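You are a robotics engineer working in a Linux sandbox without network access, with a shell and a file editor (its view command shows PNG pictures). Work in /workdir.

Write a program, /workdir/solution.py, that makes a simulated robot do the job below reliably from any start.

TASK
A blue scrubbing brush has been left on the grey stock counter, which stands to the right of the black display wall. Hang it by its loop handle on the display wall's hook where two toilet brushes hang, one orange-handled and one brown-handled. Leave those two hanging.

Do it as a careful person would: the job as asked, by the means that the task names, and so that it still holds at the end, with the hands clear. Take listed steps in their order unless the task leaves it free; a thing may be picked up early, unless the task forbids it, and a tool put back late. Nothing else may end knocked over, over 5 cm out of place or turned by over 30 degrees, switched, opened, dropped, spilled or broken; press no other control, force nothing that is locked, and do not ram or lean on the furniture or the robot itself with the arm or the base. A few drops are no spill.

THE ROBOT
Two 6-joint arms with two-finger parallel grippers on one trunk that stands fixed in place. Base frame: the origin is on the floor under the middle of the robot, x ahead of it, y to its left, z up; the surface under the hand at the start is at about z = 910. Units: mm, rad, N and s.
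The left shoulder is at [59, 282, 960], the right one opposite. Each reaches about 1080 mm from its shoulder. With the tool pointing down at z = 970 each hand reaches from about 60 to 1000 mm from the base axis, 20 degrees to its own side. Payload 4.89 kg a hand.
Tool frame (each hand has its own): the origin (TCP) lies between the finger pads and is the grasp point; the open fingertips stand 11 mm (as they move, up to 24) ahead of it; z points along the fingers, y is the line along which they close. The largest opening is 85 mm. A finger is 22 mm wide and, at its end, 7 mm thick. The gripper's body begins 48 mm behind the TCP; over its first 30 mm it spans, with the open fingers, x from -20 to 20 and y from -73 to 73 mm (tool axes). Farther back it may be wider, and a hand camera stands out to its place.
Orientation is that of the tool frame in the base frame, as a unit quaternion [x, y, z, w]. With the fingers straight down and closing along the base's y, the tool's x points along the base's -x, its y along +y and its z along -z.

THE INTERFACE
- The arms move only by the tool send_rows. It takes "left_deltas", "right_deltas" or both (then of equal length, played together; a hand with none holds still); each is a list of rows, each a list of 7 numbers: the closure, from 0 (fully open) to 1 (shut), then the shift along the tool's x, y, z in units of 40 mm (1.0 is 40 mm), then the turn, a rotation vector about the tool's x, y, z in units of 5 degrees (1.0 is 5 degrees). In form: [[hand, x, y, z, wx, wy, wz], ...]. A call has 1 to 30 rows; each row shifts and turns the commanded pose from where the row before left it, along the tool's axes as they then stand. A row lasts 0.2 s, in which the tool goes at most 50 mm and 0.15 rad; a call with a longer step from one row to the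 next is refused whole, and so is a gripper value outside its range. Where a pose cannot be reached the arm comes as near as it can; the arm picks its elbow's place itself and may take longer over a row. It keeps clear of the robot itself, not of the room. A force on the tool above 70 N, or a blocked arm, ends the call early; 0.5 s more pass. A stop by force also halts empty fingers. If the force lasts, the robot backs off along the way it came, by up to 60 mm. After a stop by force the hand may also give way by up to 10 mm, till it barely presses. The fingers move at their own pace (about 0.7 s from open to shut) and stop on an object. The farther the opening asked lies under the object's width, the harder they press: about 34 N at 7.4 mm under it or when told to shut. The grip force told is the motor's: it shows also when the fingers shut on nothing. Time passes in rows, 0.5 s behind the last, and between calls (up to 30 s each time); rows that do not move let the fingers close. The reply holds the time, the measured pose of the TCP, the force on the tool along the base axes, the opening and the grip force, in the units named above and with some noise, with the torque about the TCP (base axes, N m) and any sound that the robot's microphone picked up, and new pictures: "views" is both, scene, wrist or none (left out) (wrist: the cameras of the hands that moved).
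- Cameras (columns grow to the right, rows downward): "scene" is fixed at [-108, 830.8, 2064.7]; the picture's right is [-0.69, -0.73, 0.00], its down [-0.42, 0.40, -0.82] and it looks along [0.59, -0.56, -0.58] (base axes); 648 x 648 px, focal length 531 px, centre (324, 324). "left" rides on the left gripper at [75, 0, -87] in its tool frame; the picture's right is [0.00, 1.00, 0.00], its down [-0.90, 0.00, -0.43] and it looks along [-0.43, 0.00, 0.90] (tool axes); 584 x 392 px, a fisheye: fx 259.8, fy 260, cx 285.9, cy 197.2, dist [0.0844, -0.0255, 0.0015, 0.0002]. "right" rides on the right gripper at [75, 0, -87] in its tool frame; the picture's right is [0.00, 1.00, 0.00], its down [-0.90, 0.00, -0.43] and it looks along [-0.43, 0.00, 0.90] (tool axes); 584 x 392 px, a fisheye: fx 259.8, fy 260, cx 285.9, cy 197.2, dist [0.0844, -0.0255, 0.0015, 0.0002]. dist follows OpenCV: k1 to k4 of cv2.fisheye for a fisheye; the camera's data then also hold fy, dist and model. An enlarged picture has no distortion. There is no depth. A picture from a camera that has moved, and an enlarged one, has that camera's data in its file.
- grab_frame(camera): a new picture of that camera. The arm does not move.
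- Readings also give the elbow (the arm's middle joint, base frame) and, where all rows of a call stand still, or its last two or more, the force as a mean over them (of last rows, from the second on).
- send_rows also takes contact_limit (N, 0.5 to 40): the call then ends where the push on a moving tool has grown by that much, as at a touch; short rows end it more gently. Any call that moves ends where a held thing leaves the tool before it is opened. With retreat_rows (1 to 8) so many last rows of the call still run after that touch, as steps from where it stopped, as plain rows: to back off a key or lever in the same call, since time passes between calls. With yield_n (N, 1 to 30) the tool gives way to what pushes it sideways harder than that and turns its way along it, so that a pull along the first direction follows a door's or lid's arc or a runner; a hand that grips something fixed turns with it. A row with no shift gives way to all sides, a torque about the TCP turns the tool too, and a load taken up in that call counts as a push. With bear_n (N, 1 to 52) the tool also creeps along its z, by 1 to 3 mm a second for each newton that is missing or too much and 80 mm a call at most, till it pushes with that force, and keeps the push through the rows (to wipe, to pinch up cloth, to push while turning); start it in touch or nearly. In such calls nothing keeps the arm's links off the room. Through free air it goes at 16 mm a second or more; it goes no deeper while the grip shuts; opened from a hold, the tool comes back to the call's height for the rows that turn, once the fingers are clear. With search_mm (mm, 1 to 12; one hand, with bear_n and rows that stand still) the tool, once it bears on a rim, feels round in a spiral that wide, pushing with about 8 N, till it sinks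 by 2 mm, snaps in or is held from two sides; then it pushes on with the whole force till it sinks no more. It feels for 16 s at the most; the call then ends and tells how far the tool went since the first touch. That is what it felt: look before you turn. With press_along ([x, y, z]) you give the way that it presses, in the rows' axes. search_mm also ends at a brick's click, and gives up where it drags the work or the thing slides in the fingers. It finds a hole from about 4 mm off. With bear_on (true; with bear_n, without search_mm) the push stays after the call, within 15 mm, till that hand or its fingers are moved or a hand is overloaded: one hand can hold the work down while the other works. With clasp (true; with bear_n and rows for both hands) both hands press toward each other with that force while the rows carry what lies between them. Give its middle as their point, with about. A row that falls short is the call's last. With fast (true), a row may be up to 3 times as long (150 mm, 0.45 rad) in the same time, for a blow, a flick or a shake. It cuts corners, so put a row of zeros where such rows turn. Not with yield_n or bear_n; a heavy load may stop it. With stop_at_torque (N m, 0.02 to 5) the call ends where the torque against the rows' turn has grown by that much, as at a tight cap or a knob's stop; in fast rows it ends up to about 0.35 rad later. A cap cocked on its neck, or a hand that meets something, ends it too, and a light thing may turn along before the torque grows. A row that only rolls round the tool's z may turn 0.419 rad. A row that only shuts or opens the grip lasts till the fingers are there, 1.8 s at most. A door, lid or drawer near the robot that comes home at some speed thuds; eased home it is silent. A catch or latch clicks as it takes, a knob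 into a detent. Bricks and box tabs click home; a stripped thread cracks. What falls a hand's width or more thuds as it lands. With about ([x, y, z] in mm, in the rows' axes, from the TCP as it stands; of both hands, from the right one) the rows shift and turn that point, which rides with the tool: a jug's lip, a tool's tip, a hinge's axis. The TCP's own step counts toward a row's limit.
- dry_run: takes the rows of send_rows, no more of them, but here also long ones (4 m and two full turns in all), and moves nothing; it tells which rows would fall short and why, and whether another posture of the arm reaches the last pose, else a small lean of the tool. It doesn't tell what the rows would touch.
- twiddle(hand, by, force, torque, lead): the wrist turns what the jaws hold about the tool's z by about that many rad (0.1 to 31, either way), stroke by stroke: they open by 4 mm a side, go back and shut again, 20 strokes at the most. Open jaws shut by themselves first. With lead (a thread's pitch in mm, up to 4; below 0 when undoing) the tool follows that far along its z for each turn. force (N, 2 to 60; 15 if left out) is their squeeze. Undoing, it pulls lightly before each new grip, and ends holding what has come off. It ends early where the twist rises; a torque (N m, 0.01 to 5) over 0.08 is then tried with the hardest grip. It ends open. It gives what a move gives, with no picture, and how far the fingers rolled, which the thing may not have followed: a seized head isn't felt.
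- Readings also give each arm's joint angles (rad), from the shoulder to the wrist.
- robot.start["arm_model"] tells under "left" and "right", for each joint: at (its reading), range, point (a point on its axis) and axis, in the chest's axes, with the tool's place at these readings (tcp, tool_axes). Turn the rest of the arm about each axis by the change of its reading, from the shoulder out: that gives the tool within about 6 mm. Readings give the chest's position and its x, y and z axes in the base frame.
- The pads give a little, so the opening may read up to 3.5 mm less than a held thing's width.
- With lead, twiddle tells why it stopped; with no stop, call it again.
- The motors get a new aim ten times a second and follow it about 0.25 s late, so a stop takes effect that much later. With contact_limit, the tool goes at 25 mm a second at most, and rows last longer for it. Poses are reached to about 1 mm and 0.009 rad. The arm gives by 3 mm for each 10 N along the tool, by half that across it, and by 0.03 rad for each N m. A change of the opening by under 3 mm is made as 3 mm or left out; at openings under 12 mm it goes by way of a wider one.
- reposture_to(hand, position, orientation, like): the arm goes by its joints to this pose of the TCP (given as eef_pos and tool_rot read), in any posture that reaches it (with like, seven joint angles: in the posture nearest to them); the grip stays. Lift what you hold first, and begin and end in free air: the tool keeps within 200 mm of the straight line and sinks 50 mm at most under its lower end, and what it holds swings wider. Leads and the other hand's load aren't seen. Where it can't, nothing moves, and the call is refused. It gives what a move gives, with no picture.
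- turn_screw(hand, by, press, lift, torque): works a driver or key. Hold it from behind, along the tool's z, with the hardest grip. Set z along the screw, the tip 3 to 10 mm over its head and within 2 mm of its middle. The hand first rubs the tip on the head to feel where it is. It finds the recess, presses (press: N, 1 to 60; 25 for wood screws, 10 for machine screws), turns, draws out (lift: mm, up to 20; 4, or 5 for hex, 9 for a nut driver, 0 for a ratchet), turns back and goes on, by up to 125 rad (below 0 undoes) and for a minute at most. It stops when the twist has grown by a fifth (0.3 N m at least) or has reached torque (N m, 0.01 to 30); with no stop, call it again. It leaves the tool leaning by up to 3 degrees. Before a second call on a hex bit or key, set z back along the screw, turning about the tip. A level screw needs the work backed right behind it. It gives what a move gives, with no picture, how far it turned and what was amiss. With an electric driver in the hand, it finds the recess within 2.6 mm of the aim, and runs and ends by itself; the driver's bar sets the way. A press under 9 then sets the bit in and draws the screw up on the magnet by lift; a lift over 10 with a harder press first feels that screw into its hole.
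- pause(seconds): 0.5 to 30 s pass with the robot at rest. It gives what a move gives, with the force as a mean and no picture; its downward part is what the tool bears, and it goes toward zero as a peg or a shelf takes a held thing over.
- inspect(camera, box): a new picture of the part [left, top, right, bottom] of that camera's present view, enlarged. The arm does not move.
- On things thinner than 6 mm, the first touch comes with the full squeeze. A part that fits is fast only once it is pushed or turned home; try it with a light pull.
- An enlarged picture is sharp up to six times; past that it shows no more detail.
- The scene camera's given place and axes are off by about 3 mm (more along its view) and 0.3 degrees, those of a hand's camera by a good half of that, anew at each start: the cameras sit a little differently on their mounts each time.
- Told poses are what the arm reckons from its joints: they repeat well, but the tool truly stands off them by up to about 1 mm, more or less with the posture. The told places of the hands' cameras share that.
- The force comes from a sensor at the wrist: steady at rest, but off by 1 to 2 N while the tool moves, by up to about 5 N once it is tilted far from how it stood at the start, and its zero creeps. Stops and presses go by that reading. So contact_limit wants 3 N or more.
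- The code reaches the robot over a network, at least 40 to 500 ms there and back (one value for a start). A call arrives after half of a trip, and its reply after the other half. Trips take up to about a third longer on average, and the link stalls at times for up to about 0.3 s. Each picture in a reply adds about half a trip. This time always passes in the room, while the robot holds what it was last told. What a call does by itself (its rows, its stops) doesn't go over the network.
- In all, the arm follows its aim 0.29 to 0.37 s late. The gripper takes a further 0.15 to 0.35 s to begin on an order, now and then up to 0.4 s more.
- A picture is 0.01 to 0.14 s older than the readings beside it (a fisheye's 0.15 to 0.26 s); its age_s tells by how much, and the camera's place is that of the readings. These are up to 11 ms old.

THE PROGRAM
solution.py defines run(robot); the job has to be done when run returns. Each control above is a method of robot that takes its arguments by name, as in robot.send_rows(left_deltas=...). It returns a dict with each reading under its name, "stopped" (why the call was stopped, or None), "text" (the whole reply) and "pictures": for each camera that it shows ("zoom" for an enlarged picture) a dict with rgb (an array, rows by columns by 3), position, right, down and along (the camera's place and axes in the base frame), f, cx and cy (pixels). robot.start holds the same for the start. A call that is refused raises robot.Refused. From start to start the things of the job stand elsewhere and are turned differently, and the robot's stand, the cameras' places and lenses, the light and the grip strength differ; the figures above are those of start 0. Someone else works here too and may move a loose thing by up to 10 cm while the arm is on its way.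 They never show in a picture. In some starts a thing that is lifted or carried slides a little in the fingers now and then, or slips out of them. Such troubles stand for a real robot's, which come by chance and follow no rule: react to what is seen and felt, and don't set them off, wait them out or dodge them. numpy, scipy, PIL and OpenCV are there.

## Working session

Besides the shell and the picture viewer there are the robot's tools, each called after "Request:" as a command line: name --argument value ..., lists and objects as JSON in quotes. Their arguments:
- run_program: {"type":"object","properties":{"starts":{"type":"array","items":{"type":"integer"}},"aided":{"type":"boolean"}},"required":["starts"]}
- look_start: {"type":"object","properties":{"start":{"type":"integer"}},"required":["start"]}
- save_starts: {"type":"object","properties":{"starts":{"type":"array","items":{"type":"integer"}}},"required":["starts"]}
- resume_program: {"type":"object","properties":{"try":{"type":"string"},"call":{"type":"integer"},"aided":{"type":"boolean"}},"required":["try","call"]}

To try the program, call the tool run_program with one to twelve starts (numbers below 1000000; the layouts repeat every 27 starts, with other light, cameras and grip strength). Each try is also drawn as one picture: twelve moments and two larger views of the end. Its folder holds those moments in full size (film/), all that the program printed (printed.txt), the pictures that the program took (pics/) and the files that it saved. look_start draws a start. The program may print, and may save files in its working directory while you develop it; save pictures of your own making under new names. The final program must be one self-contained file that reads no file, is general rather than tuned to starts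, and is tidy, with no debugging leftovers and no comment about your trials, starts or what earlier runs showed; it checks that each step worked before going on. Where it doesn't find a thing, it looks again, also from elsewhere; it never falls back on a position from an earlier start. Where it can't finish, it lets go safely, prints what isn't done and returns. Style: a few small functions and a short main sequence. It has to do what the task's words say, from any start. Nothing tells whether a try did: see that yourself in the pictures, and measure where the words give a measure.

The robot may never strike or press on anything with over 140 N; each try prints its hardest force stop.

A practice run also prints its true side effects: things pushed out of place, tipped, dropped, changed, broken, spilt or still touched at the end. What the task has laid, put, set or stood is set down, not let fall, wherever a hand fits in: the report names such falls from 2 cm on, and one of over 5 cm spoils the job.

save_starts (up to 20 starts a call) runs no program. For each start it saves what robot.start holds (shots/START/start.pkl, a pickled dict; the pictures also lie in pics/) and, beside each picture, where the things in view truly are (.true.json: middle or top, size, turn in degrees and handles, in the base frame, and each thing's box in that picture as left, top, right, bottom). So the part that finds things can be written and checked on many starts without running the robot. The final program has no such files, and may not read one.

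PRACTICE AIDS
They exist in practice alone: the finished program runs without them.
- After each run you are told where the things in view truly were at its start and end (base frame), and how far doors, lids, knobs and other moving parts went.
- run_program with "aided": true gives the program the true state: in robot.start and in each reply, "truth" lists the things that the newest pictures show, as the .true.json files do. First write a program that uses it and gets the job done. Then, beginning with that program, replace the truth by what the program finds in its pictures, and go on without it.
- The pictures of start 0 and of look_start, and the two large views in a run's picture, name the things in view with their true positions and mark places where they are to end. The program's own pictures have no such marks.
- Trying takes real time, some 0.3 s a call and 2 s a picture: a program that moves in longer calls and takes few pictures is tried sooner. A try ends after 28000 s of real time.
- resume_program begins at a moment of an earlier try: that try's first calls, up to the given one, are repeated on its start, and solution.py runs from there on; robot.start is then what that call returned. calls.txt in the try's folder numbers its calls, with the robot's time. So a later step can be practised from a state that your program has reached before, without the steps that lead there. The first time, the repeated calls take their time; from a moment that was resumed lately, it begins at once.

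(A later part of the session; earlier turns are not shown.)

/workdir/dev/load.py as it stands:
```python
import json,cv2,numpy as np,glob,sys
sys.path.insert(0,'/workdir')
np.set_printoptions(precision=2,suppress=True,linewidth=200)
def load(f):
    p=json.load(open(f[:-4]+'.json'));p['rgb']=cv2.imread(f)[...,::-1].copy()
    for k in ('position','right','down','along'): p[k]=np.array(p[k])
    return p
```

```bash
cd /workdir; wc -l core.py; sed -n 1,420p core.py
```

```text
833 core.py
"""Hang the blue scrubbing brush on the hook that carries the two toilet brushes.

Poses are 4 x 4 matrices in the base frame, lengths are in mm.
Brush frame: origin under the middle of the bristles, x to the pointed end, z to the handle.
Hook frame: origin on the rod's axis under its tip, x along the rod to the wall, z up.
"""
import cv2
import numpy as np
from numpy.linalg import inv, norm
from scipy.ndimage import map_coordinates
from scipy.spatial.transform import Rotation


class Failed(Exception):
    """A step did not work."""


class NotFound(Exception):
    """A thing was not seen from any viewpoint."""


# ---------------------------------------------------------------- poses

def shift(x=0.0, y=0.0, z=0.0):
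    pose = np.eye(4)
    pose[:3, 3] = x, y, z
    return pose


def turn(x=0.0, y=0.0, z=0.0):
    """Rotation by a rotation vector in degrees."""
    pose = np.eye(4)
    pose[:3, :3] = Rotation.from_rotvec([x, y, z], degrees=True).as_matrix()
    return pose


def offset(step):
    return shift(*step[:3]) @ turn(*step[3:])


def between(a, b):
    """Shift and turn (degrees) that lead from pose a to pose b, in the axes of a."""
    step = inv(a) @ b
    return np.r_[step[:3, 3], Rotation.from_matrix(step[:3, :3]).as_rotvec(degrees=True)]


def near(a, b, mm, degrees):
    step = between(a, b)
    return norm(step[:3]) <= mm and norm(step[3:]) <= degrees


def apply(pose, points):
    return np.asarray(points, float) @ pose[:3, :3].T + pose[:3, 3]


def unit(v):
    return v / norm(v, axis=-1, keepdims=True)


def viewpoint(eye, target, camera_side):
    """Tool pose that puts the hand's camera at eye, looking at target."""
    z = unit(np.subtract(target, eye))
    y = unit(np.cross(z, camera_side))
    camera = shift(*eye)
    camera[:3, :3] = np.c_[np.cross(y, z), y, z]
    return camera @ inv(shift(75, 0, -87) @ turn(y=-25.5))


# ---------------------------------------------------------------- arms

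class Arm:
    JOINTS = [0, 1, 3, 4, 5, 6]
    BASE = (60, 420, 960)
    UPPER, LOWER, ASIDE, WRIST, HAND = 425, 392, 134, 100, 242
    # Elbow up and wrist unflipped, as at the start, with a margin to the singular postures.
    LOW = np.array([-1.5, -1.0, 0.3, -1.0, 0.35, -3.0])
    HIGH = np.array([1.6, 1.3, 2.6, 4.6, 2.56, 3.0])

    def __init__(self, robot, side):
        self.robot, self.side = robot, side
        self.mirror = np.diag([1, 1 if side == "left" else -1, 1, 1])
        self.closure = 0.0
        self.held = None        # pose of the tool on the brush while it is gripped
        self.taken_from = None  # where that brush stood
        self.read(robot.start)

    def read(self, reply):
        self.pose = shift(*reply[self.side + "_eef_pos"])
        self.pose[:3, :3] = Rotation.from_quat(reply[self.side + "_tool_rot"]).as_matrix()
        self.joints = np.array(reply[self.side + "_joint angles"])[self.JOINTS]
        self.width = reply[self.side + "_gripper_width"]

    def forward(self, joints):
        """Tool pose at these joint angles."""
        pan, lift, elbow, pitch, wave, roll = np.degrees(joints)
        pose = (shift(*self.BASE) @ turn(z=-pan) @ turn(y=lift) @ shift(z=self.UPPER)
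                @ turn(y=elbow) @ shift(z=self.LOWER) @ turn(y=-pitch)
                @ shift(self.WRIST, -self.ASIDE) @ turn(x=wave - 90) @ turn(z=roll)
                @ turn(y=180) @ shift(z=self.HAND))
        return self.mirror @ pose @ self.mirror

    def solve(self, goal):
        """Joint angles that reach the goal with the forearm well above the counter, or None."""
        x, y, z, place = (self.mirror @ goal @ self.mirror)[:3].T
        wrist = place - self.HAND * z - self.BASE
        with np.errstate(invalid="ignore"):
            pan = -np.arctan2(wrist[1], wrist[0]) - np.arcsin(self.ASIDE / norm(wrist[:2]))
            ahead, across = (np.cos(pan), -np.sin(pan), 0), (np.sin(pan), np.cos(pan), 0)
            link = unit(np.cross(z, across))
            out, up = (wrist - self.WRIST * link) @ ahead, wrist[2] - self.WRIST * link[2]
            elbow = np.arccos((out ** 2 + up ** 2 - self.UPPER ** 2 - self.LOWER ** 2)
                              / (2 * self.UPPER * self.LOWER))
            lift = np.arctan2(out, up) - np.angle(self.UPPER + self.LOWER * np.exp(1j * elbow))
            joints = np.array([pan, lift, elbow, lift + elbow + np.arctan2(link[2], link @ ahead),
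                               np.arccos(-z @ across), np.arctan2(-link @ y, -link @ x)])
        return joints if up > 90 and np.all((joints > self.LOW) & (joints < self.HIGH)) else None

    def reaches(self, *goals):
        return all(self.solve(goal) is not None for goal in goals)

    def sweep(self, goal, shares):
        """Poses at these shares of the way to the goal, with all joints turning together."""
        end = self.solve(goal)
        if end is None:
            raise Failed(f"a pose is out of the {self.side} arm's reach")
        return [self.forward(self.joints + s * (end - self.joints)) for s in shares] + [goal]

    def rows(self, path):
        return [[self.closure, *(between(a, b) / [40, 40, 40, 5, 5, 5]).tolist()]
                for a, b in zip([self.pose] + path, path)]

    def clears(self, first, *others):
        """Whether the robot's own body leaves room for a way through these poses."""
        rows = self.rows(self.sweep(first, np.arange(1, 12) / 12) + list(others))
        return "fall short" not in self.robot.dry_run(**{self.side + "_deltas": rows})["text"]

    def follow(self, path, **options):
        """Go through these poses, one a row; returns why the arm fell short, or None."""
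        rows = self.rows(path)
        for i in range(0, len(rows), 30):
            reply = self.robot.send_rows(**{self.side + "_deltas": rows[i:i + 30]}, **options)
            self.read(reply)
            if reply["stopped"]:
                return reply["stopped"]
        return None if near(self.pose, path[-1], 8, 4) else "no room to go on"

    def line(self, goal, pace=20.0, **options):
        """Go straight to the goal at pace mm a row."""
        step = between(self.pose, goal)
        count = int(max(norm(step[:3]) / pace, norm(step[3:]) / 5)) + 1
        path = [self.pose @ offset(step * (i + 1) / count) for i in range(count)]
        return self.follow(path, **options)

    def swing(self, goal):
        """Go to the goal through free air, starting and ending gently."""
        for count in range(2, 150, 2):
            path = self.sweep(goal, (1 - np.cos(np.pi * np.arange(1, count) / count)) / 2)
            if all(near(a, b, 42, 7.5) for a, b in zip([self.pose] + path, path)):
                break
        stopped = self.follow(path)
        if stopped:
            raise Failed(f"the {self.side} arm did not get there ({stopped})")

    def grip(self, opening):
        self.closure = max(0.0, 1 - opening / 85)
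        self.follow([self.pose] * 2)


# ---------------------------------------------------------------- cameras

def axes(pic):
    return np.array([pic["right"], pic["down"], pic["along"]])


def bent(pic, angle):
    """Distance from the picture's centre, in focal lengths, of a ray at this angle."""
    if pic.get("model") != "fisheye":
        return np.tan(np.minimum(angle, 1.55))
    return angle * np.polyval([*pic["dist"][::-1], 1], angle ** 2)


def project(pic, points):
    local = (np.asarray(points, float) - pic["position"]) @ axes(pic).T
    off_axis = norm(local[..., :2], axis=-1, keepdims=True) + 1e-9
    flat = local[..., :2] / off_axis * bent(pic, np.arctan2(off_axis, local[..., 2:]))
    return flat * [pic["f"], pic.get("fy", pic["f"])] + [pic["cx"], pic["cy"]]


def rays(pic, pixels):
    flat = (np.asarray(pixels) - [pic["cx"], pic["cy"]]) / [pic["f"], pic.get("fy", pic["f"])]
    radius = norm(flat, axis=-1, keepdims=True) + 1e-9
    table = np.linspace(0, 1.5, 3000)
    angle = np.interp(radius, bent(pic, table), table)
    return np.concatenate([flat / radius * np.sin(angle), np.cos(angle)], -1) @ axes(pic)


def sample(image, pixels, outside=0.0):
    return map_coordinates(image, [pixels[..., 1], pixels[..., 0]], np.float32, 1, cval=outside)


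def covered_by(pic, pose, boxes):
    """Mask of what these boxes (x, y and z ranges in the pose's axes) cover in the picture."""
    mask = np.zeros(pic["rgb"].shape[:2], np.uint8)
    for box in boxes:
        corners = apply(pose, np.stack(np.meshgrid(*box), -1).reshape(-1, 3))
        cv2.fillConvexPoly(mask, cv2.convexHull(np.int32(project(pic, corners))), 1)
    return mask > 0


def snap(robot, camera):
    return robot.grab_frame(camera=camera)["pictures"][camera]


def enlarge(robot, camera, pic, points):
    """Enlarged picture of the part of pic that shows the points."""
    pixels = project(pic, points)
    size = np.array(pic["rgb"].shape[1::-1])
    low = np.clip(pixels.min(0) - 10, 0, size - 40)
    high = np.clip(pixels.max(0) + 10, low + 40, size)
    return robot.inspect(camera=camera, box=[int(v) for v in (*low, *high)])["pictures"]["zoom"]


def colours(pic):
    return cv2.split(cv2.GaussianBlur(pic["rgb"].astype(np.float32), (0, 0), 1.0))


def blobs(mask, least):
    """Masks of the largest connected parts."""
    _, labels, stats, _ = cv2.connectedComponentsWithStats(mask.astype(np.uint8))
    order = 1 + np.argsort(-stats[1:, cv2.CC_STAT_AREA])[:6]
    return [labels == i for i in order if stats[i, cv2.CC_STAT_AREA] >= least]


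def pixels_of(mask):
    return np.argwhere(mask)[:, ::-1]


def best_of(fits):
    return max(fits, key=lambda fit: fit[0], default=(0.0, None))


def thinned(items, count):
    return items[np.linspace(0, len(items) - 1, min(count, len(items))).astype(int)]


# ---------------------------------------------------------------- seeing the brush

COUNTER_Z = 910.0
GRID_CORNER = np.array([-130, -80, -25])
BAR_WIDTH = 26.0


def brush_field():
    """Signed distance to the brush's blue parts (plate and handle) on a 1 mm grid."""
    def outside(polygon, first, second):
        outline = np.float32(polygon)
        return np.float32([[-cv2.pointPolygonTest(outline, (a, b), True) for b in second]
                           for a in first])

    x, y, z = (np.arange(a, b, dtype=np.float32) for a, b in zip(GRID_CORNER, (131, 81, 136)))
    side = [(-69.7, 12), (37.8, 19.6), (50.1, 16.5)]
    rim = outside(side + [(69.7, 0)] + [(a, -b) for a, b in side[::-1]], x, y)[..., None] - 11.6
    face = np.abs(z - 30.1) - 4.7
    plate = np.hypot(rim.clip(0), face.clip(0)) + np.maximum(rim, face).clip(None, 0)
    arch = outside([(-45.7, 30), (-46.9, 56.9), (29.5, 56.9), (38.1, 30)], x, z)[:, None] - 18.8
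    a, b = arch / 9.3, y[:, None] / (BAR_WIDTH / 2) + 1e-4
    handle = np.hypot(a, b) * (np.hypot(a, b) - 1) / np.hypot(a / 9.3, b / (BAR_WIDTH / 2))
    return np.minimum(plate, np.maximum(handle, 32 - z))


FIELD = brush_field()
BODY = np.random.default_rng(0).permutation(np.argwhere(FIELD < -1.5))[:400] + GRID_CORNER
MIDDLE = BODY.mean(0)


def distance(brush, points):
    """Signed distance of the points from the brush at this pose."""
    cells = apply(inv(brush), points) - GRID_CORNER
    return map_coordinates(FIELD, np.moveaxis(cells, -1, 0), float, 1, mode="nearest")


def blue(pic):
    r, g, b = colours(pic)
    mask = (b - g > 0.04 * (b + g) + 2) & (b - g > 0.8 * (g - r)) & (b > r)
    return cv2.medianBlur(mask.astype(np.uint8), 3)


def grazing(pic, sight, brush):
    """For each ray, the point that lies nearest to, or deepest in, the brush."""
    centre = sight @ (apply(brush, MIDDLE) - pic["position"])
    depths = centre[:, None] + np.arange(-90, 90, 1.5)
    points = pic["position"] + sight[:, None] * depths[..., None]
    return points[np.arange(len(sight)), distance(brush, points).argmin(1)]


def outline(pic, mask):
    """Points on the mask's border, each moved to where the colour changes."""
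    contours, _ = cv2.findContours(mask, cv2.RETR_EXTERNAL, cv2.CHAIN_APPROX_NONE)
    edge = thinned(np.vstack(contours)[:, 0], 250)
    slopes = np.gradient(cv2.GaussianBlur(np.float32(mask), (0, 0), 2))[::-1]
    outward = unit(1e-9 - np.stack([sample(slope, edge) for slope in slopes], -1))
    across = edge[:, None] + outward[:, None] * np.arange(-3, 4)[:, None]
    profile = np.stack([sample(plane, across) for plane in cv2.split(pic["rgb"])], -1)
    profile -= profile[:, -1:]
    inside = (profile * profile[:, :1]).sum(-1) / ((profile[:, :1] ** 2).sum(-1) + 1)
    return edge + outward * (inside.clip(0, 1).sum(1, keepdims=True) - 3.5)


def bristles(pic, brush):
    """The part of the picture in which the bristles stand before the blue parts."""
    from_below = apply(inv(brush), pic["position"])[2] < 25
    return covered_by(pic, brush, [((-76, 68), (-28, 28), (0, 25))] if from_below else [])


def fit_brush(pic, guess, stiffness, pivot=np.eye(4), hidden=np.False_):
    """Move the guess till the brush's outline matches the blue one; returns match and pose."""
    def moved(step):
        return guess @ pivot @ offset(step) @ inv(pivot)

    parts = [part for part in blobs(blue(pic), 30)
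             if sample(part, project(pic, apply(guess, BODY))).mean() > 0.01]
    if not parts:
        return 0.0, guess
    pixel = norm(apply(guess, MIDDLE) - pic["position"]) / pic["f"]
    over_rod = cv2.getStructuringElement(cv2.MORPH_ELLIPSE, [2 * int(5 / pixel) + 1] * 2)
    mask = cv2.morphologyEx(np.uint8(sum(parts)), cv2.MORPH_CLOSE, over_rod)
    in_view = np.pad(np.ones(np.subtract(mask.shape, 6), bool), 3) & ~hidden
    edge = outline(pic, mask)
    edge = edge[sample(in_view, edge) > 0.5]
    step = np.zeros(6)
    for scale in np.geomspace(15, 0.8, 24):
        sight = rays(pic, edge[sample(bristles(pic, moved(step)), edge) < 0.5])
        if len(sight) < max(20, 0.4 * len(edge)):
            return 0.0, guess
        points = grazing(pic, sight, moved(step))
        gap = distance(moved(step), points)
        slope = np.array([distance(moved(step + d), points)
                          - distance(moved(step - d), points) for d in np.eye(6) / 4]) * 2
        weighted = slope / (1 + (gap / scale) ** 2)
        change = np.linalg.solve(weighted @ slope.T + np.diag(stiffness + scale / 50),
                                 weighted @ gap + stiffness * step)
        step -= change / max(1, np.abs(change).max() / 10)
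    brush = moved(step)
    in_view &= ~bristles(pic, brush)
    on_edge = np.abs(distance(brush, grazing(pic, sight, brush))) < 1 + pixel
    body = project(pic, apply(brush, BODY))
    covered = sample(mask * in_view, body).sum() / max(sample(in_view, body).sum(), len(BODY) / 3)
    return on_edge.mean() * covered, brush


def fingers(pic, arm):
    """The part of the hand camera's picture that the gripper may hide."""
    pad = arm.width / 2 - 3
    tips = [((-14, 14), (side * pad, side * (pad + 22)), (-25, 25)) for side in (1, -1)]
    links = [((-21, 21), (side * pad, side * 75), (-60, -20)) for side in (1, -1)]
    return covered_by(pic, arm.pose, tips + links)


# How firmly a fit keeps to its guess: shifts along x, y, z, then turns about them.
STANDING = np.array([0, 0, 10, 100, 100, 0.0])
LYING = np.array([0, 10, 0, 1, 0, 10.0])
IN_HAND = np.array([0.005, 0.05, 0.005, 0.3, 0.01, 3])
ON_HOOK = np.array([0.01, 0.01, 0.01, 0.3, 0.05, 0.3])

# Poses of a toppled brush, which rests on the plate's edge and the bar.
TOPPLED = [shift(z=37) @ turn(y=-4) @ turn(x=roll) for roll in (-106, 106)]


def stands(brush):
    return brush[2, 2] > 0.7


def likely_poses(pic, part, rest):
    """Poses of the brush, resting in this way on the counter, that fall on a part of the picture."""
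    middle = apply(rest, MIDDLE)
    part = cv2.fillConvexPoly(np.uint8(part), cv2.convexHull(np.int32(pixels_of(part))), 1)
    sight = rays(pic, thinned(pixels_of(part), 200))
    if sight[:, 2].max() > -0.3 or (sight @ pic["along"]).min() < 0.57:
        return []
    places = pic["position"] + sight * (COUNTER_Z + middle[2] - pic["position"][2]) / sight[:, 2:]
    turns = [turn(z=yaw) @ shift(*-middle) @ rest for yaw in range(0, 360, 10)]
    shapes = np.array([apply(pose, BODY[:80]) for pose in turns])
    cover = sample(part, project(pic, places[:, None, None] + shapes)).mean(-1)
    i, j = np.unravel_index(cover.argmax(), cover.shape)
    return [shift(*places[i]) @ turns[k] for k in (j, j - 18) if cover[i, k] > 0.5]


def spot_brush(pic):
    """Pose of the brush on the counter in this picture, or None."""
    parts = blobs(blue(pic), 60)
    for rests, stiffness in (([np.eye(4)], STANDING), (TOPPLED, LYING)):
        match, brush = best_of(fit_brush(pic, guess, stiffness) for part in parts for rest in rests
                               for guess in likely_poses(pic, part, rest))
        if match > 0.82:
            return brush
    return None


# ---------------------------------------------------------------- seeing the hook

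ROD_RADIUS = 2.5
BEND = 20.0         # the rod is straight from here on; before, it rises to the tip
TIP_RISE = 10.0
TICKET_ARM = 44.0   # height of the second rod, which carries the price ticket


def orange_handles(pic):
    """Direction and angular size of each orange patch that lies on a white card."""
    r, g, b = colours(pic)
    orange = (r > 80) & (b < 0.55 * r) & (g - b > 0.25 * (r - b)) & (g - b < 0.8 * (r - b))
    found = []
    for part in blobs(orange, 50):
        around = cv2.dilate(np.uint8(part), np.ones((13, 13), np.uint8)) > part
        white = np.minimum(r, b)[around] > 0.55 * np.median(r[part])
        if white.mean() > 0.4:
            found.append((rays(pic, pixels_of(part).mean(0)), np.sqrt(part.sum()) / pic["f"]))
    return found


def locate_handle(first, second):
```

```bash
cd /workdir; sed -n 420,900p core.py
```

```text
def locate_handle(first, second):
    """Middle of the toilet brush's orange handle from two pictures, or None."""
    for a, size_a in orange_handles(first):
        for b, size_b in orange_handles(second):
            base = np.subtract(second["position"], first["position"])
            depths = np.linalg.lstsq(np.c_[a, -b], base, rcond=None)[0]
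            sizes = depths * [size_a, size_b]
            if norm(np.c_[a, -b] @ depths - base) < 25 and np.all((sizes > 18) & (sizes < 60)):
                return second["position"] + depths[1] * b
    return None


def wire_contrast(pics, poses, wires):
    """For each pose, how clearly (0 to 1) the pictures show both edges of these straight wires."""
    spots = [np.linspace(a, b, int(norm(np.subtract(b, a)) / 6) + 2) for a, b in wires]
    ways = np.vstack([unit(np.gradient(s, axis=0)) for s in spots])
    points = np.array([apply(pose, np.vstack(spots)) for pose in poses])
    ways = np.array([ways @ pose[:3, :3].T for pose in poses])
    total = 0
    for pic in pics:
        planes = np.sqrt(colours(pic))
        sideways = unit(np.cross(ways, points - pic["position"]))
        for side in (sideways, -sideways):
            inner, outer = (project(pic, points + side * (ROD_RADIUS + d)) for d in (-1, 1))
            jump = norm([sample(p, outer, np.nan) - sample(p, inner, np.nan) for p in planes], axis=0)
            total += np.tanh(np.nan_to_num(jump) / 4).mean(1)
    return total / (2 * len(pics))


def fit_hook(pics, eye):
    """Match and pose of the hook that runs through the toilet brush's eye."""
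    def best(poses, wires, absent=None):
        score = wire_contrast(pics, poses, wires)
        if absent:
            score -= 0.5 * wire_contrast(pics, poses, absent)
        return score.max(), poses[score.argmax()]

    rods = [((-45, 0, z), (45, 0, z)) for z in (0, TICKET_ARM)]
    line = shift(*eye) @ shift(-75)
    for mm, degrees, count in ((18, 6, 25), (2, 2, 11)):
        steps = np.linspace(-mm, mm, count)
        turns = [turn(z=yaw) for yaw in np.linspace(-degrees, degrees, 5)]
        straight, line = best([line @ shift(0, y, z) @ t for y in steps for z in steps for t in turns], rods)
    ends = [((1, 0, TIP_RISE - 0.5), (BEND - 6, 0, 3)), ((18, 1, 48), (11, 3, 59)),
            ((11, 3, 59), (11, 4, 72))]
    beyond = [((-12, 0, z), (6, 0, z)) for z in (0, TICKET_ARM)]
    tip, hook = best([line @ shift(x) for x in np.arange(-220, -20)], ends, beyond)
    return min(straight, tip), hook


def aim(arm, eye, target):
    """Bring the hand's camera to eye, about upright, and point it at target."""
    for lean in (0.5, 0.0, 1.5, -0.5):
        goal = viewpoint(eye, target, (lean, 0, 1))
        if arm.reaches(goal):
            arm.swing(goal)
            return True
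    return False


def find_toilet_brush(robot, arm):
    """Rough place of the eye by which the orange-handled brush hangs."""
    pics = [snap(robot, "scene")]
    for eye, way in (((380, 330, 1520), (5, 6, 1)), ((380, 300, 1420), (6, 5, 2)),
                     ((360, 380, 1450), (4, 6, 3))):
        if aim(arm, eye, np.add(eye, way)):
            pics.append(snap(robot, arm.side))
            for earlier in pics[-2::-1]:
                handle = locate_handle(earlier, pics[-1])
                if handle is not None:
                    return handle + (4, 2, 50)
    raise NotFound("the orange-handled toilet brush was not found")


def find_hook(robot, arm):
    eye, pics = find_toilet_brush(robot, arm), []
    for place in ((-235, -165, -130), (-245, -205, -5), (-260, -150, -70), (-200, -200, -90)):
        if aim(arm, eye + place, eye + (-130, 0, 10)):
            region = eye + [(x, 0, z) for x in (-220, -10) for z in (-20, 70)]
            pics.append(enlarge(robot, arm.side, snap(robot, arm.side), region))
        if len(pics) >= 2:
            match, hook = fit_hook(pics, eye)
            if match > 0.3:
                return hook
    raise NotFound("the hook's tip was not found")


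# ---------------------------------------------------------------- at the counter

# Tool pose in the brush frame. Leaning sideways keeps the hand off the forearm at the hook.
GRASP = shift(5, 0, 75) @ turn(x=30) @ turn(y=180)
HOVER_Z = COUNTER_Z + 185
WIDE, NARROW = 60.0, 36.0   # openings: round the bar from above, and with one finger in the loop


def hover(tool):
    return shift(z=HOVER_Z - tool[2, 3]) @ tool


def approach(tool):
    return [hover(tool), tool @ shift(z=-45), tool]


def can_take(arm, tool):
    return arm.reaches(*(pose @ turn(z=yaw) for pose in approach(tool) for yaw in (-4, 4)))


def park(arm):
    """Move the hand up and out to its own side."""
    goal = arm.mirror @ shift(400, 440, 1260) @ arm.mirror @ turn(y=180)
    if not near(arm.pose, goal, 10, 5):
        arm.swing(goal)


def survey(robot, arm, x=400, y=-100):
    arm.swing(viewpoint((x, y, 1330), (x + 150, y - 20, COUNTER_Z), (-1, 0, 0)))
    return snap(robot, arm.side)


def find_brush(robot, arm):
    for x, y in ((400, -100), (340, 50), (520, 0), (330, -200)):
        brush = spot_brush(survey(robot, arm, x, y))
        if brush is None:
            brush = spot_brush(snap(robot, "scene"))
        if brush is not None:
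            return brush
    raise NotFound("it is not to be seen on the counter")


def look_closely(robot, arm, guess, stiffness, pivot=np.eye(4)):
    pic = snap(robot, arm.side)
    return fit_brush(pic, guess, stiffness, pivot, fingers(pic, arm))


def holds(arm):
    return arm.held is not None and 10 < arm.width < BAR_WIDTH + 10


def fit_grip(pic, arm):
    """Match and pose of the tool on the held brush; searches wider where the brush has slid."""
    def refit(held):
        match, brush = fit_brush(pic, arm.pose @ inv(held), IN_HAND, held, fingers(pic, arm))
        return match, inv(brush) @ arm.pose

    match, held = refit(arm.held)
    if match > 0.8 and near(arm.held, held, 4, 4):
        return match, held
    slides = [shift(x, 0, z) @ turn(y=y) for x in (-10, 10) for z in (-10, 10) for y in (-12, 12)]
    fits = [(match, held)] + [refit(arm.held @ slide) for slide in slides]
    return refit(best_of(fits)[1])


def check_grip(robot, arm):
    """Measure anew how the brush sits in the fingers."""
    for _ in range(2 * holds(arm)):
        match, held = fit_grip(snap(robot, arm.side), arm)
        if match > 0.5:
            arm.held = held
            return
    raise Failed("the brush is not seen in the hand")


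def pick_up(robot, arm, brush, grasp):
    """Take the brush by its bar, watching on the way down that it stays where it was."""
    opening, stiffness = (WIDE, STANDING) if stands(brush) else (NARROW, LYING)
    arm.closure = 1 - opening / 85
    arm.swing(hover(brush @ grasp))
    for stage, leeway in ((1, 25), (2, 8), (None, 6)):
        match, seen = look_closely(robot, arm, brush, stiffness)
        if match < 0.5 or not near(brush, seen, leeway, leeway):
            raise Failed("the brush is no longer where it was")
        brush = seen
        if stage:
            goal = approach(brush @ grasp)[stage]
            if arm.line(goal, contact_limit=6) and not near(arm.pose, goal, 5, 3):
                raise Failed("the hand did not get down to the brush")
    arm.held, arm.taken_from = inv(brush) @ arm.pose, brush
    arm.grip(0)
    if not holds(arm) or arm.line(hover(arm.pose), 12):
        raise Failed("the brush did not come up")
    check_grip(robot, arm)
    if not near(grasp, arm.held, 15, 20):
        raise Failed("the brush sits askew in the fingers")


def set_down(robot, arm, place):
    """Lower the held brush till the counter bears it."""
    arm.swing(hover(place @ arm.held))
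    match, held = fit_grip(snap(robot, arm.side), arm)
    if match > 0.5:
        arm.held = held
    touched = (arm.line(shift(z=12) @ place @ arm.held, contact_limit=6)
               or arm.line(shift(z=-20) @ place @ arm.held, 1.5, contact_limit=4))
    if not (touched and holds(arm)):
        raise Failed("the counter was not felt under the brush")


def put_back(robot, arm):
    """Return the held brush to its place, turned if the arm's reach calls for it."""
    yaws = (0, 20, -20, 45, -45, 90, -90, 180) if stands(arm.taken_from) else (0,)
    places = [arm.taken_from @ turn(z=yaw) for yaw in yaws]
    try:
        set_down(robot, arm, max(places, key=lambda place: can_take(arm, place @ arm.held)))
    except Failed:
        if holds(arm):
            raise


def let_go(arm, aside=(0, 0)):
    """Open the hand, draw it aside if asked, and lift it clear of the counter."""
    arm.grip(arm.width + 25 if holds(arm) else max(arm.width, NARROW))
    arm.held = None
    if arm.pose[2, 3] < HOVER_Z - 45:
        arm.line(shift(*aside) @ arm.pose if any(aside) else arm.pose @ shift(z=-45), 6)
        arm.line(hover(arm.pose))


def recover(robot, trouble, *arms):
    """Put back what is held, and open and lift the hands."""
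    print(f"Trouble: {trouble}.")
    for arm in arms:
        if holds(arm):
            put_back(robot, arm)
        let_go(arm)


def bare_spots(pic, brush):
    """Places with nothing but plain counter, or the brush itself, around them; roomiest first."""
    steps = np.arange(-400, 401, 4)
    x, y, _ = pic["position"]
    grid = np.stack(np.meshgrid(x + steps, y + steps, COUNTER_Z), -1)[:, :, 0]
    pixels = np.float32(project(pic, grid))
    top_view = cv2.remap(cv2.medianBlur(pic["rgb"], 5), pixels, None, cv2.INTER_LINEAR)
    lab = cv2.GaussianBlur(np.float32(cv2.cvtColor(top_view, cv2.COLOR_RGB2LAB)), (0, 0), 1.5)
    plain = (norm(np.gradient(lab * (1, 2, 2), axis=(0, 1)), axis=(0, -1)) < 7) & (lab[..., 0] > 70)
    itself = sample(covered_by(pic, brush, [((-100, 100), (-55, 55), (0, 90))]), pixels) > 0.5
    room = 4 * cv2.distanceTransform(np.uint8(np.pad(plain | itself, 1)), cv2.DIST_L2, 5)
    spots, room = grid[::7, ::7].reshape(-1, 3), room[1:-1:7, 1:-1:7].ravel()
    return [spots[i] for i in np.argsort(-room) if room[i] > 100]


def handling(brush):
    """Grasps for moving the brush, and how it leans when it is let go.

    A toppled one is taken through its loop and stood on the edge of its bristles,
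    from where it settles upright.
    """
    grasp, lean = shift(0, 0, 75), np.eye(4)
    if not stands(brush):
        side = -np.sign(brush[2, 1])
        grasp = shift(-8, -17 * side, 75.7) @ turn(x=90 * side)
        lean = shift(z=11) @ turn(x=-25 * side)
    return [grasp @ turn(z=yaw) @ turn(y=180) for yaw in (0, 180)], lean


def plan_moves(arm, helper, brush, spots):
    """Ways (mover, grasp, place) to stand the brush up handily for the arm; best first."""
    grasps, lean = handling(brush)
    takes = [(mover, grasp) for mover in (arm, helper) for grasp in grasps
             if can_take(mover, brush @ grasp)]
    plans = []
    for rank, spot in enumerate(spots[:20]):
        for place in (shift(*spot) @ turn(z=yaw) for yaw in range(0, 360, 20)):
            handy = all(can_take(arm, shift(25, -25) @ place @ turn(z=yaw) @ GRASP)
                        for yaw in (-20, -10, 0, 10, 20))
            for mover, grasp in takes:
                if can_take(mover, place @ lean @ grasp):
                    travel = norm(mover.solve(place @ lean @ grasp) - mover.solve(brush @ grasp))
                    plans.append((travel + rank / 10 - 10 * handy, mover, grasp, place @ lean))
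    return [plan[1:] for plan in sorted(plans, key=lambda plan: plan[0])]


def rearrange(robot, arm, helper, brush):
    """With either hand, stand the brush where and how the arm can take it."""
    spots = bare_spots(survey(robot, arm), brush)
    park(arm)
    for mover, grasp, place in plan_moves(arm, helper, brush, spots):
        if all(mover.clears(*approach(pose @ grasp)) for pose in (brush, place)):
            pick_up(robot, mover, brush, grasp)
            set_down(robot, mover, place)
            let_go(mover, (0, 0) if stands(brush) else -80 * mover.pose[:2, 2])
            return
    raise Failed("the brush cannot be brought within reach")


def fetch(robot, arm, helper):
    """Get the brush into the arm's hand, rearranging it first where it stands awkwardly."""
    for _ in range(6):
        brush = find_brush(robot, arm)
        try:
            tool = brush @ GRASP
            if stands(brush) and can_take(arm, tool) and arm.clears(*approach(tool)):
                pick_up(robot, arm, brush, GRASP)
                return
            rearrange(robot, arm, helper, brush)
        except Failed as trouble:
            recover(robot, trouble, arm, helper)
        park(helper)
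    raise Failed("the brush could not be picked up")


# ---------------------------------------------------------------- at the hook

# Where the rod lies in the loop of the hanging brush, and that brush's pose on the rod.
SEAT = np.array([-54.0, 0.0, 56.0])
HANGING = turn(x=-20) @ turn(x=90) @ turn(z=-90) @ shift(*-SEAT)
# Way of the seat (along the rod, above it): over the tip, then on under the ticket arm.
BELOW_HOOK = (-70, -100)
THREADING = ((-55, 22), (-5, 22), (28, 10.5), (70, 9.5))


def at_hook(arm, hook, x, z):
    """Tool pose that brings the loop here, turned a little if the arm's reach calls for it."""
    def turned(yaw):
        return hook @ shift(x, 0, z) @ turn(z=yaw) @ HANGING @ arm.held

    return turned(max((0, 6, -6, 12, -12, 18, 24),
                      key=lambda yaw: arm.reaches(turned(yaw - 4), turned(yaw + 4))))


def hangs(brush, hook):
    """Whether the rod runs through the loop, behind its rising tip, and the loop is down on it."""
    x, y, z = apply(inv(hook) @ brush, SEAT)
    return x > BEND and abs(y) < 16 and abs(z) < 8


def thread(robot, arm, hook):
    """Lead the loop onto the rod, seeing at each stage that the brush got there."""
    stage = 0
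    for _ in range(14):
        touched = arm.line(at_hook(arm, hook, *THREADING[stage]), 5, contact_limit=5)
        check_grip(robot, arm)
        if not near(GRASP, arm.held, 30, 30):
            raise Failed("the brush has slid too far in the fingers")
        if near(arm.pose, at_hook(arm, hook, *THREADING[stage]), 4, 5):
            stage += 1
        elif touched:
            stage = max(stage - 1, 0)
        if stage == len(THREADING):
            return
    raise Failed("the loop did not go onto the hook")


def unthread(arm, hook):
    along = apply(inv(hook) @ arm.pose @ inv(arm.held), SEAT)[0]
    for x, z in (*THREADING[::-1], BELOW_HOOK):
        if x < along + 5:
            arm.line(at_hook(arm, hook, x, z), 5, contact_limit=15)


def lower_onto_rod(robot, arm, hook):
    for _ in range(3):
        touched = arm.line(at_hook(arm, hook, THREADING[-1][0], -10), 1, contact_limit=3.5)
        check_grip(robot, arm)
        if touched and hangs(arm.pose @ inv(arm.held), hook):
            return
    raise Failed("the rod was not felt in the loop")


def hang(robot, arm, hook):
    """Bring the held brush to rest on the rod."""
    if not arm.reaches(*(at_hook(arm, hook, *stage) for stage in THREADING)):
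        raise Failed("the hook is out of reach with this grip")
    arm.swing(at_hook(arm, hook, *BELOW_HOOK))
    try:
        thread(robot, arm, hook)
        lower_onto_rod(robot, arm, hook)
    except Failed:
        if holds(arm):
            unthread(arm, hook)
            raise
        print("The brush slipped out of the fingers at the hook.")


def release(robot, arm, hook):
    """Open the hand, draw it clear and see that the brush hangs."""
    brush, arm.held = arm.pose @ inv(arm.held), None
    arm.grip(BAR_WIDTH + 24)
    arm.line(arm.pose @ shift(z=-70), 10)
    verdicts = []
    for _ in range(3):
        robot.pause(seconds=1)
        match, seen = look_closely(robot, arm, brush, ON_HOOK, shift(*SEAT))
        if match > 0.5:
            verdicts.append(hangs(seen, hook))
        arm.line(shift(-30, -5, -15) @ arm.pose)
    if not any(verdicts):
        raise Failed("the brush is not seen on the hook")


# ---------------------------------------------------------------- the job

def attempt(robot, left, right):
    """One go at the whole job; returns whether the brush hangs."""
    try:
        park(right)
        hook = find_hook(robot, left)
        fetch(robot, left, right)
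        hang(robot, left, hook)
        release(robot, left, hook)
        return True
    except Failed as trouble:
        recover(robot, trouble, left, right)
        return False


def run(robot):
    left, right = Arm(robot, "left"), Arm(robot, "right")
    try:
        if not any(attempt(robot, left, right) for _ in range(4)):
            raise Failed("every attempt went wrong")
        print("The scrubbing brush hangs on the hook.")
    except (Failed, NotFound, robot.Refused) as reason:
        print(f"Not done: the scrubbing brush is not hung up, as {reason}.")
```

```bash
cd /workdir; cat dev/t18.py; echo ------; cat dev/t12.py; echo -----; cat dev/trace.py; echo ----; cat dev/topple.py; ls runs | tail -20
```

```text
import sys; sys.path.insert(0,'/workdir/dev')
from t12 import *
rng=np.random.default_rng(0)
for dx in (-50,0,50,100):
  for dy in (-50,0,50,100):
    hook=shift(452+dx,599+dy,1657); L.held=GRASP
    g=at_hook(L,hook,70,0)@shift(z=-70); ps=[shift(-30*i,-5*i,-15*i)@g for i in range(4)]
    obst=np.vstack([apply(hook,np.linspace((0,0,5),(300,0,0),30)),apply(hook,np.linspace((165,0,0),(165,0,-430),30)),apply(hook,np.linspace((20,-35,60),(20,45,130),5))])
    worst=1e9;xm=0;zm=1e9
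    for i in range(60):
        q0=L.solve(hover(shift(rng.uniform(270,580)+dx,rng.uniform(-330,70)+dy,910)@turn(z=rng.uniform(0,360))@GRASP)); q1=L.solve(at_hook(L,hook,*BELOW_HOOK))
        if q0 is None or q1 is None: continue
        for s in np.linspace(0,1,15):
            q=q0+s*(q1-q0); B=np.vstack([balls(L,q),np.c_[apply(L.forward(q)@inv(GRASP),BODY[:40]),np.full(40,25)]])
            worst=min(worst,gap(B,np.c_[obst,np.full(len(obst),5)])); xm=max(xm,((B[:,0]+B[:,3])*(B[:,1]>100+dy)).max()); zm=min(zm,(B[-40:,2]-25).min())
    ok=0
    for i in range(100):
        L.held=GRASP@offset(rng.uniform(-1,1,6)*[10,3,10,0,15,0]+[0,0,0,-rng.uniform(0,12),0,0]); ok+=L.reaches(*(at_hook(L,hook,*st) for st in THREADING))
    print(dx,dy,[None if L.solve(p) is None else L.solve(p)[4].round(2) for p in ps],'gap %d xmax %d zmin %d'%(worst,xm,zm),'reach',ok)
------
import sys,pickle,json; sys.path.insert(0,'/workdir/dev')
from load import *
from core import *
s=pickle.load(open('shots/2/start.pkl','rb'))
R=type('R',(),{'start':s})
L,Rr=Arm(R,'left'),Arm(R,'right')
def balls(arm,q):
    pan,lift,elbow,pitch,wave,roll=np.degrees(q)
    a=shift(*arm.BASE)@turn(z=-pan)@turn(y=lift); b=a@shift(z=425)@turn(y=elbow); c=b@shift(z=392)@turn(y=-pitch)
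    d=c@shift(100,-134)@turn(x=wave-90)@turn(z=roll)@turn(y=180)
    segs=[(a,(0,-138,0),(0,-138,425),60),(a,(0,-138,425),(0,0,425),60),(b,(0,0,0),(0,0,392),45),(c,(0,0,0),(0,-134,0),45),(c,(0,-134,0),(100,-134,0),45),(d,(0,0,0),(0,0,200),45),(d,(75,0,150),(75,0,155),30)]
    P=np.vstack([np.c_[apply(arm.mirror@T,np.linspace(p,q_,8)),np.full(8,r)] for T,p,q_,r in segs])
    return P
def gap(A,B): return (norm(A[...,:,None,:3]-B[None,:,:3],axis=-1)-A[...,:,None,3]-B[None,:,3]).min((-1,-2))
if __name__=='__main__':
    d=json.load(open('runs/010_start10/dry.json'))
    A=np.array([balls(L,x['q']) for x in d]); bad=np.array([not x['text'].startswith('every') for x in d])
    lean=np.array([np.degrees(np.arccos(-x['goal'][2][2]*0.99999)) for x in d])
    g=gap(A,balls(Rr,[-0.723,-0.316,1.525,1.21,1.571,-0.723]))
    print(np.sort(g[bad]).round(),np.sort(g[~bad])[:20].round())
    for pan in (0,-.3,-.6,-.9,-1.2,-1.45):
        for lift in (-.9,-.6,-.3,0,.3):
            q=[pan,lift,1.3-lift+ (0.2 if lift>0 else 0),1.3,1.571,0]
            g=gap(A,balls(Rr,q))
            print(pan,lift,Rr.forward(q)[:3,3].round(),(g[lean<40]<25).sum(),g[lean<40].min().round(),(g[lean>40]<25).sum())
-----


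# ======== development tracing
def _fmt(v):
    if isinstance(v, np.ndarray) and v.shape == (4, 4):
        return "<%s %s>" % (v[:3, 3].round(1), Rotation.from_matrix(v[:3, :3]).as_euler("xyz", degrees=True).round(1))
    if isinstance(v, tuple):
        return " ".join(_fmt(x) for x in v)
    if isinstance(v, (float, np.floating)):
        return "%.2f" % v
    return str(v)


def _wrap(name, post=None):
    f = globals()[name]

    def g(*a, **k):
        r = f(*a, **k)
        print(name, post(a, r) if post else _fmt(r))
        return r
    globals()[name] = g


np.set_printoptions(precision=2, suppress=True, linewidth=200)
for _n in ("find_toilet_brush", "fit_hook", "spot_brush", "look_closely"):
    _wrap(_n)
_wrap("check_grip", lambda a, r: "%s seat %s" % (between(GRASP, a[1].held).round(1), apply(a[1].pose @ inv(a[1].held), SEAT).round(1)))
_wrap("hangs", lambda a, r: "%s %s" % (r, apply(inv(a[1]) @ a[0], SEAT).round(1)))
_wrap("bare_spots", lambda a, r: "%d %s" % (len(r), r[:2]))
_wrap("plan_moves", lambda a, r: "%d %s" % (len(r), (r[0][0].side + _fmt(r[0][1:])) if r else ""))
_wrap("set_down", lambda a, r: _fmt(a[2]))


class _Spy:
    def __init__(self, robot):
        self._r, self.start, self.Refused, self.n = robot, robot.start, robot.Refused, 0

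    def __getattr__(self, name):
        def call(**k):
            r = getattr(self._r, name)(**k)
            self.n += 1
            side = "right" if "right_deltas" in k else "left"
            if name == "send_rows":
                print("  #%d t=%s %s n=%d" % (self.n, r["t"], side, len(k[side + "_deltas"])), r[side + "_eef_pos"], "F", r[side + "_wrist_force"], "w", r[side + "_gripper_width"], r[side + "_grip_force"], "STOP " + r["stopped"] if r["stopped"] else "", [l for l in r["text"].split("\n") if "sound" in l or "heard" in l or "hardest" in l] or "")
            for t in r.get("truth") or []:
                if t["name"] == "scrubbing brush" and name == "grab_frame":
                    print("  truth", t["centre"], t["yaw"], t["tilt"], t.get("handles"))
            return r
        return call


_run = run


def run(robot):
    _run(_Spy(robot))


import builtins as _b
_LOG = []


def print(*a):
    _LOG.append(" ".join(str(x) for x in a))


def run(robot):
    try:
        _run(_Spy(robot))
    finally:
        open("log.txt", "w").write("\n".join(_LOG) + "\n")
        for l in _LOG:
            if l.startswith(("Trouble", "The ", "Not", "set_down")) or ("STOP" in l and "as was asked" not in l):
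                _b.print(l[:220])
----


_run2 = _run
def _run(robot):
    L, R = Arm(robot, "left"), Arm(robot, "right")
    park(R)
    brush = find_brush(robot, L)
    sides = (1, -1) if int(brush[0, 3] / 10) % 2 else (-1, 1)
    opts = [(g, brush @ shift(z=26) @ turn(x=s * 62)) for s in sides for yaw in (0, 180) for g in [shift(0, 0, 75) @ turn(x=-20 * s) @ turn(z=yaw) @ turn(y=180)]]
    g, place = next((g, p) for g, p in opts if can_take(L, brush @ g) and can_take(L, p @ g))
    pick_up(robot, L, brush, g)
    set_down(robot, L, place)
    L.grip(50); L.line(L.pose @ shift(z=-70)); L.line(hover(L.pose))
    robot.start = robot.pause(seconds=1)
    print("The test toppling is over")
    _run2(robot)
011_start10
012_start4
013_start4
014_start4
015_start1
015_start12
015_start7
015_start8
016_start10
016_start27
016_start28
016_start29
016_start30
016_start31
016_start32
016_start33
016_start34
016_start35
016_start36
016_start37
```

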